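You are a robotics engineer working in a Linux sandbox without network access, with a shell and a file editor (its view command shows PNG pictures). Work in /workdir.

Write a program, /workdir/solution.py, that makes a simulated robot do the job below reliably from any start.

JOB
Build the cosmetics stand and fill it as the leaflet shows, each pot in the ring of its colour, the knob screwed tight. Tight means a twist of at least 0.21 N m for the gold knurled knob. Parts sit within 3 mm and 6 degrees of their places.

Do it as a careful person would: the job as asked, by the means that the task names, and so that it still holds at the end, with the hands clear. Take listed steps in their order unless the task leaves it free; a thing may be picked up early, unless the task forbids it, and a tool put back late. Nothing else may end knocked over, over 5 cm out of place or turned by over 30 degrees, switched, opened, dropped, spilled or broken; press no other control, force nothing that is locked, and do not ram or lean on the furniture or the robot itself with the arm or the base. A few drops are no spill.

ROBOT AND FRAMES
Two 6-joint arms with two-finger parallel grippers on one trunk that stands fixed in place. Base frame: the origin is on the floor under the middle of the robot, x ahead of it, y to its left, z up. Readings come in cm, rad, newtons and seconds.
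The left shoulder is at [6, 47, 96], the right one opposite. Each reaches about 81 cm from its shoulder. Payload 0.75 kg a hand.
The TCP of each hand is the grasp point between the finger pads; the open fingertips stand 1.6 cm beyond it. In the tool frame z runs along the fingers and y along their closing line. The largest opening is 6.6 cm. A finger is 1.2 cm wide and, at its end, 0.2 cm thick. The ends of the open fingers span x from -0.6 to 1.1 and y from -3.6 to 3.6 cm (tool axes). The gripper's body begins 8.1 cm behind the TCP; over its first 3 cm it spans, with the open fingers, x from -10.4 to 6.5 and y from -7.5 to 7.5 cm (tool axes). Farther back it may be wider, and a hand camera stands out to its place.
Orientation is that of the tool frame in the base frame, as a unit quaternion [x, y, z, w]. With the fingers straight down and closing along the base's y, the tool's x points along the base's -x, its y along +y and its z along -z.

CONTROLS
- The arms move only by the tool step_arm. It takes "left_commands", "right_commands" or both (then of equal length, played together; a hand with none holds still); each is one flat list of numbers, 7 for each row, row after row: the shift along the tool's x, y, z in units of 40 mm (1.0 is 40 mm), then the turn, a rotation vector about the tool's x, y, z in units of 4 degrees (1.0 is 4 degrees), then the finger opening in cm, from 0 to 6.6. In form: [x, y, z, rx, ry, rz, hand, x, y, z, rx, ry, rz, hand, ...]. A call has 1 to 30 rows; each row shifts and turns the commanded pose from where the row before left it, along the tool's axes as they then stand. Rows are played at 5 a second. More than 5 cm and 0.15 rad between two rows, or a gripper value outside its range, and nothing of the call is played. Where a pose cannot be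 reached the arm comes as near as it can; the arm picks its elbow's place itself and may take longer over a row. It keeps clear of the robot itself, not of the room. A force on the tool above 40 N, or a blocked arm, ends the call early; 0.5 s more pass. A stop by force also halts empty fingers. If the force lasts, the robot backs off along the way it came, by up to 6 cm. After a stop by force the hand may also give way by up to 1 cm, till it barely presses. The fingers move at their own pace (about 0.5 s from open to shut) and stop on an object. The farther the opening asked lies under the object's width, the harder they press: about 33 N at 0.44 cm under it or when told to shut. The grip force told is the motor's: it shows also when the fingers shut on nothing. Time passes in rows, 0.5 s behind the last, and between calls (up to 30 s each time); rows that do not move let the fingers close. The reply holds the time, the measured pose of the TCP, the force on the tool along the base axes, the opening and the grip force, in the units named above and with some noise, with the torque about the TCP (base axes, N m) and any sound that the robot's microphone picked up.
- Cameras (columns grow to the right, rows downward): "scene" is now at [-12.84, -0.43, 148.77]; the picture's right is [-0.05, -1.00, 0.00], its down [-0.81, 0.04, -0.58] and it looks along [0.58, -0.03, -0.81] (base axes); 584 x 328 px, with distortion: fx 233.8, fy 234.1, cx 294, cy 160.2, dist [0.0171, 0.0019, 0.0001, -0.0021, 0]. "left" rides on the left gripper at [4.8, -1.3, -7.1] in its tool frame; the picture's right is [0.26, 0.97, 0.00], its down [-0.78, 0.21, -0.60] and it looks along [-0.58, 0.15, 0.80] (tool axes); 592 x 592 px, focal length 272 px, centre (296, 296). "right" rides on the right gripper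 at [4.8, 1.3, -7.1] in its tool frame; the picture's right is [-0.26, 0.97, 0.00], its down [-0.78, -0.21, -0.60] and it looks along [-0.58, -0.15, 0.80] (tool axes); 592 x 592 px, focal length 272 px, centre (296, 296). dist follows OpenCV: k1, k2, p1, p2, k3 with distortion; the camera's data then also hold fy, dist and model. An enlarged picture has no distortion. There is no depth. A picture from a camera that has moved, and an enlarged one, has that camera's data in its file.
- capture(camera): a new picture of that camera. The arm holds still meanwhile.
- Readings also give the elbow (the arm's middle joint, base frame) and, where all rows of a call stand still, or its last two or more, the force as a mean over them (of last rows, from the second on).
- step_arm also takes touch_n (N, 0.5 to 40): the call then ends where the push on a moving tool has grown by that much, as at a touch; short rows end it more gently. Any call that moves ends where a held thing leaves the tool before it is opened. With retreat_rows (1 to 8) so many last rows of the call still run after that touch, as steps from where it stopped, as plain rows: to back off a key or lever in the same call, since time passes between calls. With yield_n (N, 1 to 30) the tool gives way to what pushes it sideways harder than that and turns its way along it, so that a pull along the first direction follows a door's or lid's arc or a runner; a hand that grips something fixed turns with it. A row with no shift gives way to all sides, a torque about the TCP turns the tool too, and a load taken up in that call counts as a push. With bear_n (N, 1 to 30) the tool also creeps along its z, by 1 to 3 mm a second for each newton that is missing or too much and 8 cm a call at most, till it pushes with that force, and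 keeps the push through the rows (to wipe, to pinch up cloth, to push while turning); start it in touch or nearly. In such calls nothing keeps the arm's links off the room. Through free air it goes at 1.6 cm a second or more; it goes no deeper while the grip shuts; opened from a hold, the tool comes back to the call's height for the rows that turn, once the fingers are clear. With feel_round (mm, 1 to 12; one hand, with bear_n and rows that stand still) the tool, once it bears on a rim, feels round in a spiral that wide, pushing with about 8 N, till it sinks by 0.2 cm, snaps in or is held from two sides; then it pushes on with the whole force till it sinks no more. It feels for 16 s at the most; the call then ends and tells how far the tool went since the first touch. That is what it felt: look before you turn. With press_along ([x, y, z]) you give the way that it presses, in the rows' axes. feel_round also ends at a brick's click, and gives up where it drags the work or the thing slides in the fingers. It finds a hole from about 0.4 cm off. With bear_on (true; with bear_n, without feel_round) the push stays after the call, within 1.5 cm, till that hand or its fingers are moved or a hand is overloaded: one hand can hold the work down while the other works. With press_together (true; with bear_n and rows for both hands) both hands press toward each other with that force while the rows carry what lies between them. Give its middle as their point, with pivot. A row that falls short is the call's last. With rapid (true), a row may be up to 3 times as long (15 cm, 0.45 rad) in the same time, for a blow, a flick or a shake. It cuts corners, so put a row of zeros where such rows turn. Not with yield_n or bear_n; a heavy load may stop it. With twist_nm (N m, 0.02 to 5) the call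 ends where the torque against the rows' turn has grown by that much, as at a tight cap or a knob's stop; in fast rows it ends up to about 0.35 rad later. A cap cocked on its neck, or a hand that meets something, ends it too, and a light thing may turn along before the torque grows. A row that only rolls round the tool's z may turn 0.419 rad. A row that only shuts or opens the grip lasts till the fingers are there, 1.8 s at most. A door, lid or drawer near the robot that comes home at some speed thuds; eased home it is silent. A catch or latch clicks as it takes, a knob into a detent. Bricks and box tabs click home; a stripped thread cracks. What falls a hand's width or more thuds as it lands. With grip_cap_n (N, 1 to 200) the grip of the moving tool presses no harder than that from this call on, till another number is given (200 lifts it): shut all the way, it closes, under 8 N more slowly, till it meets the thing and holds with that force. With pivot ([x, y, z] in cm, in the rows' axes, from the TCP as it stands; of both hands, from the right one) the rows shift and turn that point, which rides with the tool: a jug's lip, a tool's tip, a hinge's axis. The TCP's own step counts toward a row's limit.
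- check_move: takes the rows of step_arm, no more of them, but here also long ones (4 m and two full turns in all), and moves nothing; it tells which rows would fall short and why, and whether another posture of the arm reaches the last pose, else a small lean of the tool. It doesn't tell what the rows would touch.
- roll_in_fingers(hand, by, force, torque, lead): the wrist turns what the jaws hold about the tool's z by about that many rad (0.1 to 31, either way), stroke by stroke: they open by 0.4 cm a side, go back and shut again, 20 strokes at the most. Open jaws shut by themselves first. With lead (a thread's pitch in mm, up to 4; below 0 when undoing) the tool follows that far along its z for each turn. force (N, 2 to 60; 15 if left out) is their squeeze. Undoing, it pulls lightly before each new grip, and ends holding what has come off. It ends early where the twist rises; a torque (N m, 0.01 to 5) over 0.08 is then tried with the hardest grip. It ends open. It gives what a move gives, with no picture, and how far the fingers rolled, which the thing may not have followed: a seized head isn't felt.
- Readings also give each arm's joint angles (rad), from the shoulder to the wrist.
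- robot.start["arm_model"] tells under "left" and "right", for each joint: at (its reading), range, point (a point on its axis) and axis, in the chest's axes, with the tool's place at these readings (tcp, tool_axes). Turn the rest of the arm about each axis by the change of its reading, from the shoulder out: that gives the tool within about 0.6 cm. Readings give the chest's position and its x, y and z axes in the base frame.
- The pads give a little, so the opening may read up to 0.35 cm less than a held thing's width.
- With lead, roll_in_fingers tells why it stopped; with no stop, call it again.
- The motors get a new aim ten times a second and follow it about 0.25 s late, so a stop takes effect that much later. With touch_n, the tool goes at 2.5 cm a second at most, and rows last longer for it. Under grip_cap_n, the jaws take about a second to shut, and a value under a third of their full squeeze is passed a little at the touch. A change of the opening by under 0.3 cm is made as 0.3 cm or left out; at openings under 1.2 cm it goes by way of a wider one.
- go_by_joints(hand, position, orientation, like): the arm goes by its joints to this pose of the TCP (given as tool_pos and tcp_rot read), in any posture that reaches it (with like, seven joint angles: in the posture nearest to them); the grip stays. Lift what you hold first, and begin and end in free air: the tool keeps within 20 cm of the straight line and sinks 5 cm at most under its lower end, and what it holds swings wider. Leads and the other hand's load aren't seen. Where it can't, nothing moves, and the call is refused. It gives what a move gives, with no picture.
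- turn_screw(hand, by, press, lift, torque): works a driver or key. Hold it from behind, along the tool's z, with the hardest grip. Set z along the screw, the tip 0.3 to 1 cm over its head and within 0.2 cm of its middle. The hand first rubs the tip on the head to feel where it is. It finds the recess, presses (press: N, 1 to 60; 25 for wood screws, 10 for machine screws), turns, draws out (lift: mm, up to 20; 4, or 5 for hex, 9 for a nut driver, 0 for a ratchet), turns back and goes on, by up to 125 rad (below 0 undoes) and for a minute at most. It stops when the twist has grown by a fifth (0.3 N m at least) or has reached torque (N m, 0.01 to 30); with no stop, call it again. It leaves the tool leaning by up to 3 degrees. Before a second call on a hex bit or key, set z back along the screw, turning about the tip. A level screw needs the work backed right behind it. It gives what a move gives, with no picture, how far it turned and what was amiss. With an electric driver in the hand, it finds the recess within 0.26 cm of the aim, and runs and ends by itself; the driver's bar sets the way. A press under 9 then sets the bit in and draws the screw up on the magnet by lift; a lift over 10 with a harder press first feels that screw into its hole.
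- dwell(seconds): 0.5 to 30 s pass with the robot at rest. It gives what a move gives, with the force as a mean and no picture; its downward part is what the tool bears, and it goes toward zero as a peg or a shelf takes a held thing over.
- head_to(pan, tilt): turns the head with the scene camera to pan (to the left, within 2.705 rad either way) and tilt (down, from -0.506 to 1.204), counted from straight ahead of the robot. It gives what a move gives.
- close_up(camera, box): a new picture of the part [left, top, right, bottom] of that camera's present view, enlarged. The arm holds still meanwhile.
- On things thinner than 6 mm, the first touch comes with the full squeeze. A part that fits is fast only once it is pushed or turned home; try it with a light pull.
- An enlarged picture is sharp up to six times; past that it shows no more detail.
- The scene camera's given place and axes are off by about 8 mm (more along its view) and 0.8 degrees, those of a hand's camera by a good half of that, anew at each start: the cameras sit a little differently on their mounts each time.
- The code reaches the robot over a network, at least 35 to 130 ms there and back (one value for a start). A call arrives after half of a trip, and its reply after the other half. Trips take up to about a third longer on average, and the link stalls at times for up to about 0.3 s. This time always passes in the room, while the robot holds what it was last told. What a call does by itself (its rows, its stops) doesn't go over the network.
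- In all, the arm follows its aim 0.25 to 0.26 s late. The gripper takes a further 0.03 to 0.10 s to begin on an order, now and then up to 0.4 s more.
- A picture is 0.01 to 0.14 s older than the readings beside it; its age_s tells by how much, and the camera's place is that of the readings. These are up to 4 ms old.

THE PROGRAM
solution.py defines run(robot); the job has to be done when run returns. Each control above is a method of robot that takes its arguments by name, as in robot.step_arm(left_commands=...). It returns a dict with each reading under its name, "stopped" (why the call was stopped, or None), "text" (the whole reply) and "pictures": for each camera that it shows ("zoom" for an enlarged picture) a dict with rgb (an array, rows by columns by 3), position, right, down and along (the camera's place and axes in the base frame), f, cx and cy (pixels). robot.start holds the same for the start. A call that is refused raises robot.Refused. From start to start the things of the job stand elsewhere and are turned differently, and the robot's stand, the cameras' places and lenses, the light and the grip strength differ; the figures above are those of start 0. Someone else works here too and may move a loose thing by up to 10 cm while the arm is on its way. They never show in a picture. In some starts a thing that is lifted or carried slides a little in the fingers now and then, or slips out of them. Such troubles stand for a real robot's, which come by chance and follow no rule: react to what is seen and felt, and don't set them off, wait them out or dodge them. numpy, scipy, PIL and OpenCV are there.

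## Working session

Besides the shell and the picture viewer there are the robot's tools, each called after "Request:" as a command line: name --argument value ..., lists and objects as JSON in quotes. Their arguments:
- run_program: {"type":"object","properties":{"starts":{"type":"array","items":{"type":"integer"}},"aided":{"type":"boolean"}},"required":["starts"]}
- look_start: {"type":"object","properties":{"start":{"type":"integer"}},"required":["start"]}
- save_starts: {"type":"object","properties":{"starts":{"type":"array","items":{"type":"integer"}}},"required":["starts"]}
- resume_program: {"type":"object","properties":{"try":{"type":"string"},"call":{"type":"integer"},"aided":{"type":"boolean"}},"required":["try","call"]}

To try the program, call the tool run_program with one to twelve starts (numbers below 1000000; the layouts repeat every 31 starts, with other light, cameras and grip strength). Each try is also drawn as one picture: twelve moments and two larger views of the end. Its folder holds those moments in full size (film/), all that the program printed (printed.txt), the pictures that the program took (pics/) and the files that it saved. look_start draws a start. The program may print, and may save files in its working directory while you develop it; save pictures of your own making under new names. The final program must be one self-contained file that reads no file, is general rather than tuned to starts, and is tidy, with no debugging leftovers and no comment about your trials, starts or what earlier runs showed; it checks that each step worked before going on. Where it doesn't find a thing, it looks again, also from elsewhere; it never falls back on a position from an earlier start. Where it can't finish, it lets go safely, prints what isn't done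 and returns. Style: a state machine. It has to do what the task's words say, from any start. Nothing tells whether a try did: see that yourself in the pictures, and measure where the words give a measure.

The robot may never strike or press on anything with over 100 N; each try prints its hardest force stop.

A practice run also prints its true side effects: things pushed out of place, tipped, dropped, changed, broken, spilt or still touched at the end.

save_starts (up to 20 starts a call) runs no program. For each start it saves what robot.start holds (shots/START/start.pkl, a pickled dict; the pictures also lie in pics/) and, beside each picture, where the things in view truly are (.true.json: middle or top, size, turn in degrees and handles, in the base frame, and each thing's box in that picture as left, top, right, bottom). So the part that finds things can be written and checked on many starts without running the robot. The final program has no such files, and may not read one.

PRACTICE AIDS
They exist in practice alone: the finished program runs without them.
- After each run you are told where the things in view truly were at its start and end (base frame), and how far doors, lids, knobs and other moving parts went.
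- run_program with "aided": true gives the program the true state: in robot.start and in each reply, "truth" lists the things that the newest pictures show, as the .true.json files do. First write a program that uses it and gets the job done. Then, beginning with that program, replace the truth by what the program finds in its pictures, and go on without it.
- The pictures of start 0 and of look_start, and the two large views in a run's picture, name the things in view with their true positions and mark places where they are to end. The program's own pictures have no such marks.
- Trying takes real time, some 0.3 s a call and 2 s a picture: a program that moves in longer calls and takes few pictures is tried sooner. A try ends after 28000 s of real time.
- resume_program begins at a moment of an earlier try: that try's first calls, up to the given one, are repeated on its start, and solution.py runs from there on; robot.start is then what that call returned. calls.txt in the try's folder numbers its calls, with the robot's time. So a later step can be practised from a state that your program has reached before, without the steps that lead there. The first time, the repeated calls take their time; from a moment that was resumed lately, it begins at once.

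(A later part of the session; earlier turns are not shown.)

```bash
cd /workdir && ls src dev runs | head -150 && wc -l src/*.py && cat dev/opt.py && cat build.sh
```

```text
dev:
__pycache__
cal1.pk
cal1.py
cal2.py
cal3.py
core.py
d1.py
d1b.py
d2.py
d3.py
d4.py
d5.py
d6.py
dims.py
e1.py
e2.py
e3.py
e4.py
ed.py
hooks.py
jid.py
jq.py
jq2.py
l2.py
layouts.py
lib0.py
measure.py
mosaic.py
opt.py
p1.py
p2.py
p3.py
p4.py
p5.py
p6.py
p7.py
q1.py
q2.py
q3.py
rect.py
run_cal.py
seg.sh
sim.py
simfrom.py
surv0.py
t1.py
t2.py
t3.py
t4.py
t5.py
t6.py
tfind.py
tr.sh
vf.py
x1.py

runs:
002_start0
003_start0
004_start0
005_start3
006_start3
007_start4
008_start4
009_start4
010_start4
011_start4
012_start10
012_start13
012_start15
012_start17
012_start19
012_start2
012_start8
012_start9
013_start13
013_start3
014_start0
014_start16
014_start3
014_start5
015_start0
016_start0
017_start0
018_start0
019_start0
020_start0
021_start0
022_start0
023_start0
024_start0
025_start0
026_start0
027_start0
028_start0
029_start0
030_start0
031_start0
032_start0
033_start0
034_start0
035_start0
036_start0
037_start1
037_start2
037_start3
037_start4

src:
a_geom.py
b_shape.py
c_parts.py
d_vision.py
e_arm.py
f_world.py
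g_cal.py
h_plan.py
i_job.py
   118 src/a_geom.py
   130 src/b_shape.py
   284 src/c_parts.py
   244 src/d_vision.py
   312 src/e_arm.py
   327 src/f_world.py
    58 src/g_cal.py
   379 src/h_plan.py
   625 src/i_job.py
  2477 total
OPT={}
#!/bin/sh
# build.sh [extra dev files...] -> solution.py
cd /workdir; cat src/*.py "$@" > solution.py; python3 -c "import ast;ast.parse(open('solution.py').read())"; wc -l solution.py
```

```bash
cd /workdir && cat src/a_geom.py src/b_shape.py src/c_parts.py
```

```text
from collections import Counter
from contextlib import suppress
from copy import copy
from dataclasses import dataclass, field
from enum import Enum, auto
from functools import cache, cached_property
from itertools import chain, permutations, product

import cv2
import numpy as np
from scipy.optimize import least_squares
from scipy.spatial.transform import Rotation

# ------------------------------------------------------------------ frames
# Lengths are in cm, angles in rad; a pose is a 4 x 4 matrix.

UP = np.array([0.0, 0.0, 1.0])
DEG = np.pi / 180


def pose(rot=None, pos=None):
    m = np.eye(4)
    if rot is not None:
        m[:3, :3] = rot
    if pos is not None:
        m[:3, 3] = pos
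    return m


def shift(x=0.0, y=0.0, z=0.0):
    return pose(pos=(x, y, z))


def inverse(m):
    return pose(m[:3, :3].T, -m[:3, :3].T @ m[:3, 3])


def apply(m, points):
    return np.asarray(points, float) @ m[:3, :3].T + m[:3, 3]


def rot_y(a):
    c, s = np.cos(a), np.sin(a)
    return np.array([[c, 0, s], [0, 1, 0], [-s, 0, c]])


def rot_z(a):
    c, s = np.cos(a), np.sin(a)
    return np.array([[c, -s, 0], [s, c, 0], [0, 0, 1]])


def spin(a):
    return pose(rot_z(a))


def rot_of(vector):
    return cv2.Rodrigues(np.asarray(vector, float))[0]


def vector_of(rot):
    return Rotation.from_matrix(rot).as_rotvec()


def norm(v):
    return float(np.linalg.norm(v))


def unit(v):
    return np.asarray(v, float) / (norm(v) + 1e-12)


def wrap(a, period=2 * np.pi):
    return (a + period / 2) % period - period / 2


def bearing(v):
    return float(np.arctan2(v[1], v[0]))


def yaw_of(m):
    return float(np.arctan2(m[1, 0] - m[0, 1], m[0, 0] + m[1, 1]))


def lean_of(m):
    return float(np.arccos(np.clip(m[2, 2], -1, 1)))


def upright(m, height):
    """A pose with its lean taken out, at a height."""
    return pose(rot_z(yaw_of(m)), (*m[:2, 3], height))


def turn_onto(a, b):
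    """The least rotation that takes direction a to direction b."""
    axis = np.cross(a, b)
    return rot_of(unit(axis) * np.arctan2(norm(axis), np.dot(a, b)))


def nudged(m, step, about):
    """Pose m shifted by step[:3] and turned by step[3:] about a point, all in the outer frame."""
    rot = rot_of(step[3:])
    return pose(rot, about + step[:3] - rot @ about) @ m


def step_between(a, b, about):
    """The step for which nudged(a, step, about) is b."""
    d = b @ inverse(a)
    return np.r_[apply(d, about) - about, vector_of(d[:3, :3])]


def blend(a, b, share):
    return nudged(a, step_between(a, b, a[:3, 3]) * share, a[:3, 3])


def apart(a, b):
    """The distance and the angle between two poses."""
    step = step_between(a, b, a[:3, 3])
    return norm(step[:3]), norm(step[3:])


# ------------------------------------------------------------------ shapes

class Shape:
    """A rigid thing: solids (tubes, boxes, balls) that take up room, and edges that show in pictures."""

    PITCH = 0.06
    SKIN = 0.02

    def __init__(self, balls=()):
        self.tubes, self.boxes, self.balls = np.zeros((0, 6)), np.zeros((0, 2, 3)), np.reshape(balls, (-1, 4))
        self.marks, self.walls, self.paints = np.zeros((0, 6)), [], []

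    def line(self, a, b):
        a, b = np.array(a, float), np.array(b, float)
        n = int(norm(b - a) / self.PITCH + 1.37)
        t = (np.arange(n)[:, None] + 0.5) / n
        self.marks = np.r_[self.marks, np.c_[a + (b - a) * t, np.tile(unit(b - a), (n, 1))]]

    def loop(self, corners):
        for a, b in zip(corners, np.roll(corners, 1, axis=0)):
            self.line(a, b)

    def square(self, half, z):
        self.loop([(half, half, z), (-half, half, z), (-half, -half, z), (half, -half, z)])

    def circle(self, r, z, at=(0, 0)):
        n = int(2 * np.pi * r / self.PITCH + 1.37)
        a = np.arange(n) * 2 * np.pi / n
        c, s = np.cos(a), np.sin(a)
        self.marks = np.r_[self.marks, np.c_[at[0] + r * c, at[1] + r * s, np.full(n, z), -s, c, np.zeros(n)]]

    def tube(self, inner, outer, low, high, at=(0, 0), outline=True):
        self.tubes = np.r_[self.tubes, [(*at, inner, outer, low, high)]]
        if outline:
            self.walls.append((*at, outer, low, high))

    def box(self, a, b, quarter=0, edges="top side bottom"):
        ends = np.array([a, b]) @ rot_z(quarter * np.pi / 2).T
        lo, hi = ends.min(0), ends.max(0)
        self.boxes = np.r_[self.boxes, [(lo, hi)]]
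        ring = np.array([(lo[0], lo[1], 0), (hi[0], lo[1], 0), (hi[0], hi[1], 0), (lo[0], hi[1], 0)])
        bottom, top = ring + lo[2] * UP, ring + hi[2] * UP
        if "top" in edges:
            self.loop(top)
        if "bottom" in edges:
            self.loop(bottom)
        if "side" in edges:
            for p, q in zip(bottom, top):
                self.line(p, q)

    def paint(self, colour, start, end):
        """Notes the colour of a round surface that runs from one (radius, height) to another."""
        share, a = (np.arange(60) + 0.5) / 60, np.arange(60) * 2.39996
        r, z = (np.array(start) + share[:, None] * np.subtract(end, start)).T
        self.paints.append((colour, np.c_[r * np.cos(a), r * np.sin(a), z]))

    @cached_property
    def bounds(self):
        """The lowest and the highest corner of a box round all solids."""
        x, y, _, r, low, high = self.tubes.T
        ends = np.r_[np.c_[x - r, y - r, low], np.c_[x + r, y + r, high], self.boxes.reshape(-1, 3),
                     self.balls[:, :3] - self.balls[:, 3:], self.balls[:, :3] + self.balls[:, 3:]]
        return np.array([ends.min(0), ends.max(0)])

    def distance(self, points, within=np.inf):
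        """Each point's distance from the solids; beyond `within` it may be told too small."""
        out = box_distance(points, self.bounds[None])[:, 0]
        near = out < within
        if near.any():
            p = points[near]
            x, y, inner, outer, low, high = self.tubes.T
            r = np.hypot(p[:, :1] - x, p[:, 1:2] - y)
            side = np.maximum(np.where(inner > 0, inner - r, -np.inf), r - outer)
            end = np.maximum(low - p[:, 2:], p[:, 2:] - high)
            tubes = np.hypot(side.clip(0), end.clip(0)) + np.maximum(side, end).clip(max=0)
            balls = np.linalg.norm(p[:, None] - self.balls[:, :3], axis=2) - self.balls[:, 3]
            out[near] = np.c_[tubes, box_distance(p, self.boxes), balls].min(1)
        return out

    def edges(self, eye):
        """Points and tangents of all edges, with the outlines of round walls as seen from eye."""
        out = [self.marks]
        for x, y, r, low, high in self.walls:
            n = int((high - low) / self.PITCH + 1.37)
            z = low + (high - low) * (np.arange(n) + 0.5) / n
            to_eye = eye[:2] - (x, y)
            half = np.arccos(min(r / (norm(to_eye) + 1e-9), 1.0))
            for a in bearing(to_eye) + np.array([half, -half]):
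                rows = np.tile([x + r * np.cos(a), y + r * np.sin(a), 0, 0, 0, 1.0], (n, 1))
                rows[:, 2] = z
                out.append(rows)
        return np.concatenate(out)

    def hides(self, points, eye, skin=SKIN):
        """Which points this shape hides from eye; a skin below 0 makes its solids larger."""
        ray = eye - points
        ray[np.abs(ray) < 1e-9] = 1e-9
        hidden = crosses(points, ray, self.bounds[None], min(skin, 0))
        if not hidden.any():
            return hidden
        p, ray = points[hidden], ray[hidden]
        x, y, inner, outer, low, high = self.tubes.T
        ta, tb = (low + skin - p[:, 2:]) / ray[:, 2:], (high - skin - p[:, 2:]) / ray[:, 2:]
        px, py, a = p[:, :1] - x, p[:, 1:2] - y, ray[:, :1] ** 2 + ray[:, 1:2] ** 2
        mid = -(px * ray[:, :1] + py * ray[:, 1:2]) / a
        miss = px ** 2 + py ** 2 - mid ** 2 * a
        wide = np.sqrt(np.maximum((outer - skin) ** 2 - miss, 0) / a)
        bore = np.sqrt(np.maximum(np.where(inner > 0, inner + skin, 0) ** 2 - miss, 0) / a)
        enter = np.maximum(np.minimum(ta, tb), mid - wide).clip(0)
        leave = np.minimum(np.maximum(ta, tb), mid + wide).clip(max=1)
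        by_tubes = ((enter < leave) & ((enter < mid - bore) | (leave > mid + bore))).any(1)
        to_balls = self.balls[:, :3] - p[:, None]
        along = ((to_balls * ray[:, None]).sum(2) / (ray ** 2).sum(1, keepdims=True)).clip(0, 1)
        by_balls = (np.linalg.norm(to_balls - along[..., None] * ray[:, None], axis=2) < self.balls[:, 3] - skin).any(1)
        hidden[hidden] = by_tubes | by_balls | crosses(p, ray, self.boxes, skin)
        return hidden


def box_distance(points, boxes):
    out = np.maximum(boxes[:, 0] - points[:, None], points[:, None] - boxes[:, 1])
    return np.linalg.norm(out.clip(0), axis=2) + out.max(2, initial=-np.inf).clip(max=0)


def crosses(points, rays, boxes, skin):
    """Which of the stretches from points along rays pass through any of the boxes."""
    ta = (boxes[:, 0] + skin - points[:, None]) / rays[:, None]
    tb = (boxes[:, 1] - skin - points[:, None]) / rays[:, None]
    return (np.minimum(ta, tb).max(2, initial=0) < np.maximum(ta, tb).min(2, initial=1)).any(1)


# ------------------------------------------------------------------ the parts
# A part's frame stands at the middle of its base, with z up its axis.

TABLE, MAT = 74.0, 75.0
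MAT_HALF = np.array([15.45, 38.95])
RACKS = np.array([(8.6, y, 0) for y in (-15.0, -19.0, -23.0, -27.0)])
RAILS = np.array([-2.2, 16.0, 0.7])
RING_CIRCLE, SOCKET_CIRCLE = 5.7, 5.0
PLATE, SQUARE_TOP, POST_TOP = 0.99, 10.19, 20.58
DIVIDER_MIDDLE = 5.24
FINGERTIP = 1.6


def diagonal(k, radius):
    return rot_z((k + 0.5) * np.pi / 2)[:2, 0] * radius


def add_pan(s, inner, outer, plate, rim, under=0.0, bore=0.0):
    s.tube(bore, outer - under, 0, plate, outline=False)
    s.tube(inner, outer, under, rim)
    for r, z in ((outer, rim), (inner, rim), (inner, max(plate, 0.5)), (outer, under)):
        s.circle(r, z)


def add_ring(s, inner, outer, low, high, at=(0, 0), chamfer=0.1):
    s.tube(inner, outer, low, high - chamfer, at)
    s.tube(inner + chamfer, outer, low, high, at, outline=False)
    for r, z in ((outer, high), (outer, low), (inner, low), (inner + chamfer, high), (inner, high - chamfer)):
        s.circle(r, z, at)


def add_square_hub(s, low, high):
    s.box((-1.3, -1.3, low), (1.3, 1.3, high))
    s.square(0.655, high)


def ring_points(k):
    """Points on top of one of the foot's coloured rings."""
    a = np.linspace(0, 2 * np.pi, 40)
    return np.c_[diagonal(k, RING_CIRCLE) + 2.27 * np.c_[np.cos(a), np.sin(a)], np.full(40, 1.59)]


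def pan_shape():
    """What of the foot looks the same however it is turned."""
    s = Shape()
    add_pan(s, 9.2, 9.5, PLATE, 2.08, 0.28)
    return s


def foot_shape():
    s = pan_shape()
    for k in range(4):
        add_ring(s, 2.064, 2.4, PLATE, 1.59, diagonal(k, RING_CIRCLE))
        for side in (1, -1):
            s.box((8.32, side * 0.255, PLATE), (9.12, side * 0.54, 1.96), k, "top side")
    s.box((-0.478, -0.478, PLATE), (0.478, 0.478, SQUARE_TOP))
    s.tube(0, 0.426, SQUARE_TOP, 18.59)
    s.tube(0, 0.398, 18.59, POST_TOP - 0.13)
    s.tube(0, 0.3, 18.59, POST_TOP, outline=False)
    for r, z in ((0.426, 18.59), (0.398, POST_TOP - 0.13), (0.3, POST_TOP)):
        s.circle(r, z)
    s.paint("white", (2.0, PLATE), (9.0, PLATE))
    return s


def column_shape():
    s = Shape()
    add_square_hub(s, 0, 7.0)
    for k in range(4):
        for side in (1, -1):
            s.box((1.3, side * 0.244, 0), (1.99, side * 0.549, 7.0), k)
    s.paint("white", (0.85, 7.0), (1.2, 7.0))
    return s


def pot_shape(colour):
    s = Shape()
    s.tube(0, 2.0, 0, 4.08)
    s.tube(0, 1.85, 0, 4.2, outline=False)
    for r, z in ((2.0, 0.05), (2.0, 1.0), (2.0, 2.32), (2.0, 2.87), (1.85, 4.2)):
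        s.circle(r, z)
    s.paint(colour, (0.5, 4.2), (1.8, 4.2))
    s.paint(colour, (2.0, 2.5), (2.0, 4.0))
    return s


def divider_shape():
    s = Shape()
    s.box((-3.8, -0.2, 0), (3.8, 0.2, 6.0))
    s.paints.append(("pale", np.array(list(product(np.linspace(-3.3, 3.3, 7), (-0.2, 0.2), (3.5, 4.5, 5.5, 6.0))))))
    return s


def tray_shape():
    s = Shape()
    add_pan(s, 6.93, 7.2, 0.5, 1.0, 0.2, 0.6)
    for k in range(4):
        add_ring(s, 1.04, 1.345, 0.5, 2.1, diagonal(k, SOCKET_CIRCLE))
    add_square_hub(s, 0.5, 2.6)
    s.paint("white", (2.0, 0.5), (6.8, 0.5))
    return s


def lipstick_shape():
    s = Shape()
    s.tube(0, 1.0, 0, 7.1)
    s.tube(0, 0.89, 0, 7.2, outline=False)
    for r, z in ((1.0, 0), (1.0, 2.6), (0.89, 7.2)):
        s.circle(r, z)
    s.paint("gold", (1.0, 0.2), (1.0, 2.4))
    s.paint("red", (1.0, 2.8), (1.0, 7.1))
    return s


def spacer_shape():
    s = Shape()
    add_ring(s, 0.47, 1.1, 0, 6.6)
    s.paint("gold", (1.1, 0.1), (1.1, 6.5))
    return s


def washer_shape():
    s = Shape()
    add_ring(s, 0.44, 1.2, 0, 0.4, chamfer=0.07)
    s.paint("white", (0.65, 0.4), (1.05, 0.4))
    return s


def dish_shape():
    s = Shape()
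    add_pan(s, 5.045, 5.305, 0.39, 1.39, 0.48, 0.47)
    add_ring(s, 0.47, 1.3, 0.39, 1.59)
    s.paint("pink", (1.7, 0.6), (4.85, 0.6))
    return s


def knob_shape():
    s = Shape()
    s.tube(0, 1.0, 0, 1.0)
    s.tube(0, 1.5, 1.0, 2.2)
    s.tube(0, 1.1, 2.2, 2.6, outline=False)
    for r, z in ((1.0, 0), (1.5, 1.0), (1.5, 2.2), (1.1, 2.6)):
        s.circle(r, z)
    s.paint("gold", (1.5, 1.05), (1.5, 2.15))
    s.paint("gold", (1.45, 2.25), (0.9, 2.6))
    return s


def mat_shape():
    s = Shape()
    s.box((*-MAT_HALF, TABLE - MAT), (*MAT_HALF, 0), edges="top")
    return s


def racks_shape():
    """The dividers' racks, in the mat's frame."""
    s = Shape()
    for middle, y, _ in RACKS:
        for x in (middle - 2.65, middle + 2.65):
            for side in (1, -1):
                s.box((x - 0.55, y + side * 0.25, 0), (x + 0.55, y + side * 0.55, 1.5), edges="")
    return s


def rails_shape():
    """The rails that bear the washer, in its frame."""
    s = Shape()
    for side in (1, -1):
        s.box((side * 0.55, -1.9, -RAILS[2]), (side * 0.85, 1.9, 0), edges="")
    return s


def block(a, b):
    s = Shape()
    s.box(a, b, edges="")
    return s


def room_shapes():
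    """The table, the walls of its alcove and the room that the leaflet takes, in the mat's frame."""
    return [block((-22.5, -62, -9), (49, 62, TABLE - MAT)), block((-22.5, -75, -9), (60, -61.5, 150)),
            block((-60, 61.5, -9), (60, 75, 150)), block((21, -36, -1), (49, 24, 30))]


def platform_shape():
    """The robot's own platform, in the base frame."""
    return block((-30, -60, 70), (17.5, 60, 83))


@dataclass(eq=False)
class Grip:
    """A way to hold a part: the tool's pose in the part's frame, and the part's width there."""
    tool: np.ndarray
    width: float
    cost: float


def grips(width, height, bite, tilts, x=0.0, about=0.0, cost=0.0):
    """Grips that cross the part's axis at a height, a bite behind the fingertips; the first tilt is the best."""
    return [Grip(shift(x, 0, height) @ spin(about * DEG) @ pose(rot_y(np.pi - t * DEG)) @ shift(z=bite - FINGERTIP),
                 width, cost + 0.3 * k) for k, t in enumerate(tilts)]


@dataclass(eq=False)
class Kind:
    name: str
    shape: Shape
    folds: int            # turns about its axis that leave it the same; 0 for a round part
    colour: str
    patch: tuple          # the height and the radius of what has that colour
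    level: float          # the height of its seat on the stand
    mouths: list          # for each guide on its way down to the seat: where on its x axis it enters, and how high
    grips: list
    can_lie: bool = False
    drop: float = 0.0     # how far over its seat it is let go
    squeeze: float = 200  # the hardest grip, in N, that it is given
    play: tuple = (0.07, 0.07, 0.4)   # how near the hand has to bring it over a guide

    @property
    def radius(self):
        return float(self.shape.bounds[1, 0])

    @property
    def half_width(self):
        return float(self.shape.bounds[1, 1])

    @property
    def height(self):
        return float(self.shape.bounds[1, 2])

    @property
    def middle(self):
        return UP * min(self.height / 2, self.patch[0])

    @property
    def turns(self):
        return TURNS[::len(TURNS) // (self.folds or len(TURNS))]

    @property
    def depth(self):
        """How far it goes down from the first guide to its seat."""
        return self.mouths[0][1] - self.level

    @cached_property
    def outline(self):
        """Some points all over it."""
        return self.shape.marks[::max(len(self.shape.marks) // 110, 1), :3]

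    def turned_like(self, place, other):
        """A pose that is the same as place to this part, turned about its axis to be nearest to another."""
        turn = yaw_of(inverse(place) @ other)
        return place @ spin(turn - wrap(turn, 2 * np.pi / self.folds) if self.folds else turn)


TURNS = np.array([spin(a * DEG) for a in range(0, 360, 15)])
LYING = (55, 45, 62, -45, -55, 75, 90, -90, 110, -110, 125, -125)
ROUND_POST, SQUARE_POST = (0, POST_TOP), (0, SQUARE_TOP)
FOOT = Kind("foot", foot_shape(), 4, "white", (1.0, 8.0), 0, [],
            grips(0.8, 19.2, 1.3, (30, 15, 45, 0, 58)) + grips(0.8, 20.2, 0.5, (15, 0, 30, 45), cost=2))
PUSHES = [grip for about in (0, 25, -25, 50, -50)
          for grip in grips(0.0, 0.95, 0.0, (40, 50, 30, 60), x=-10.6, about=about, cost=abs(about) / 50)]
COLUMN = Kind("column", column_shape(), 4, "white", (7.0, 1.6), PLATE, [ROUND_POST, SQUARE_POST],
              grips(3.98, 5.5, 1.6, (57, 65, 73)) + grips(3.68, 5.5, 1.9, (57, 65, 73), about=45, cost=1.5)
              + grips(3.98, 5.5, 1.2, (30,) + LYING, cost=3), True)
POTS = [Kind(f"{colour} pot", pot_shape(colour), 0, colour, (3.8, 1.9), PLATE, [(0, 1.59)],
             grips(4.0, 3.2, 1.2, (30, 20, 42, 10, 52)) + grips(4.0, 2.7, 0.8, LYING, cost=2), True, squeeze=3.5)
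        for colour in ("blue", "purple", "green", "yellow")]
DIVIDER = Kind("divider", divider_shape(), 2, "pink", (6.0, 1.0), PLATE, [(-3.5, 7.99), (3.5, 2.08)],
               grips(0.4, 4.9, 1.4, (40, 50, 32, 60), x=-1.8), play=(0.07, 0.025, 0.4))
TRAY = Kind("tray", tray_shape(), 4, "white", (0.5, 6.0), 7.99, [ROUND_POST, SQUARE_POST],
            grips(2.6, 1.95, 0.9, (35, 42, 28, 50)))
LIPSTICK = Kind("lipstick", lipstick_shape(), 0, "red", (4.9, 1.6), 8.49, [(0, 10.09)],
                grips(2.0, 5.8, 1.3, (35, 25, 45, 12, 55, 65)) + grips(2.0, 5.2, 0.45, LYING, cost=2), True, squeeze=12)
SPACER = Kind("spacer", spacer_shape(), 0, "gold", (3.3, 1.8), 10.59, [ROUND_POST],
              grips(2.2, 5.5, 1.3, (35, 45, 25, 55, 65, 75)) + grips(2.2, 5.0, 0.5, LYING, cost=2), True)
DISH = Kind("dish", dish_shape(), 0, "pink", (0.6, 4.8), 17.19, [ROUND_POST],
            grips(2.6, 1.4, 0.45, (28, 20, 36, 45, 52)))
WASHER = Kind("washer", washer_shape(), 0, "white", (0.4, 1.1), 18.79, [ROUND_POST],
              grips(2.4, 0.2, 0.3, (20, 10, 30, 40)), drop=0.7)
KNOB = Kind("knob", knob_shape(), 0, "gold", (1.8, 1.4), 19.19, [ROUND_POST],
            grips(3.0, 1.6, 0.9, (0,)) + grips(3.0, 1.6, 0.7, (30, 42, 52), cost=1), drop=0.8)
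LEAFLET = [[COLUMN], POTS, [DIVIDER] * 4, [TRAY], [LIPSTICK] * 4, [SPACER], [DISH], [WASHER], [KNOB]]
```

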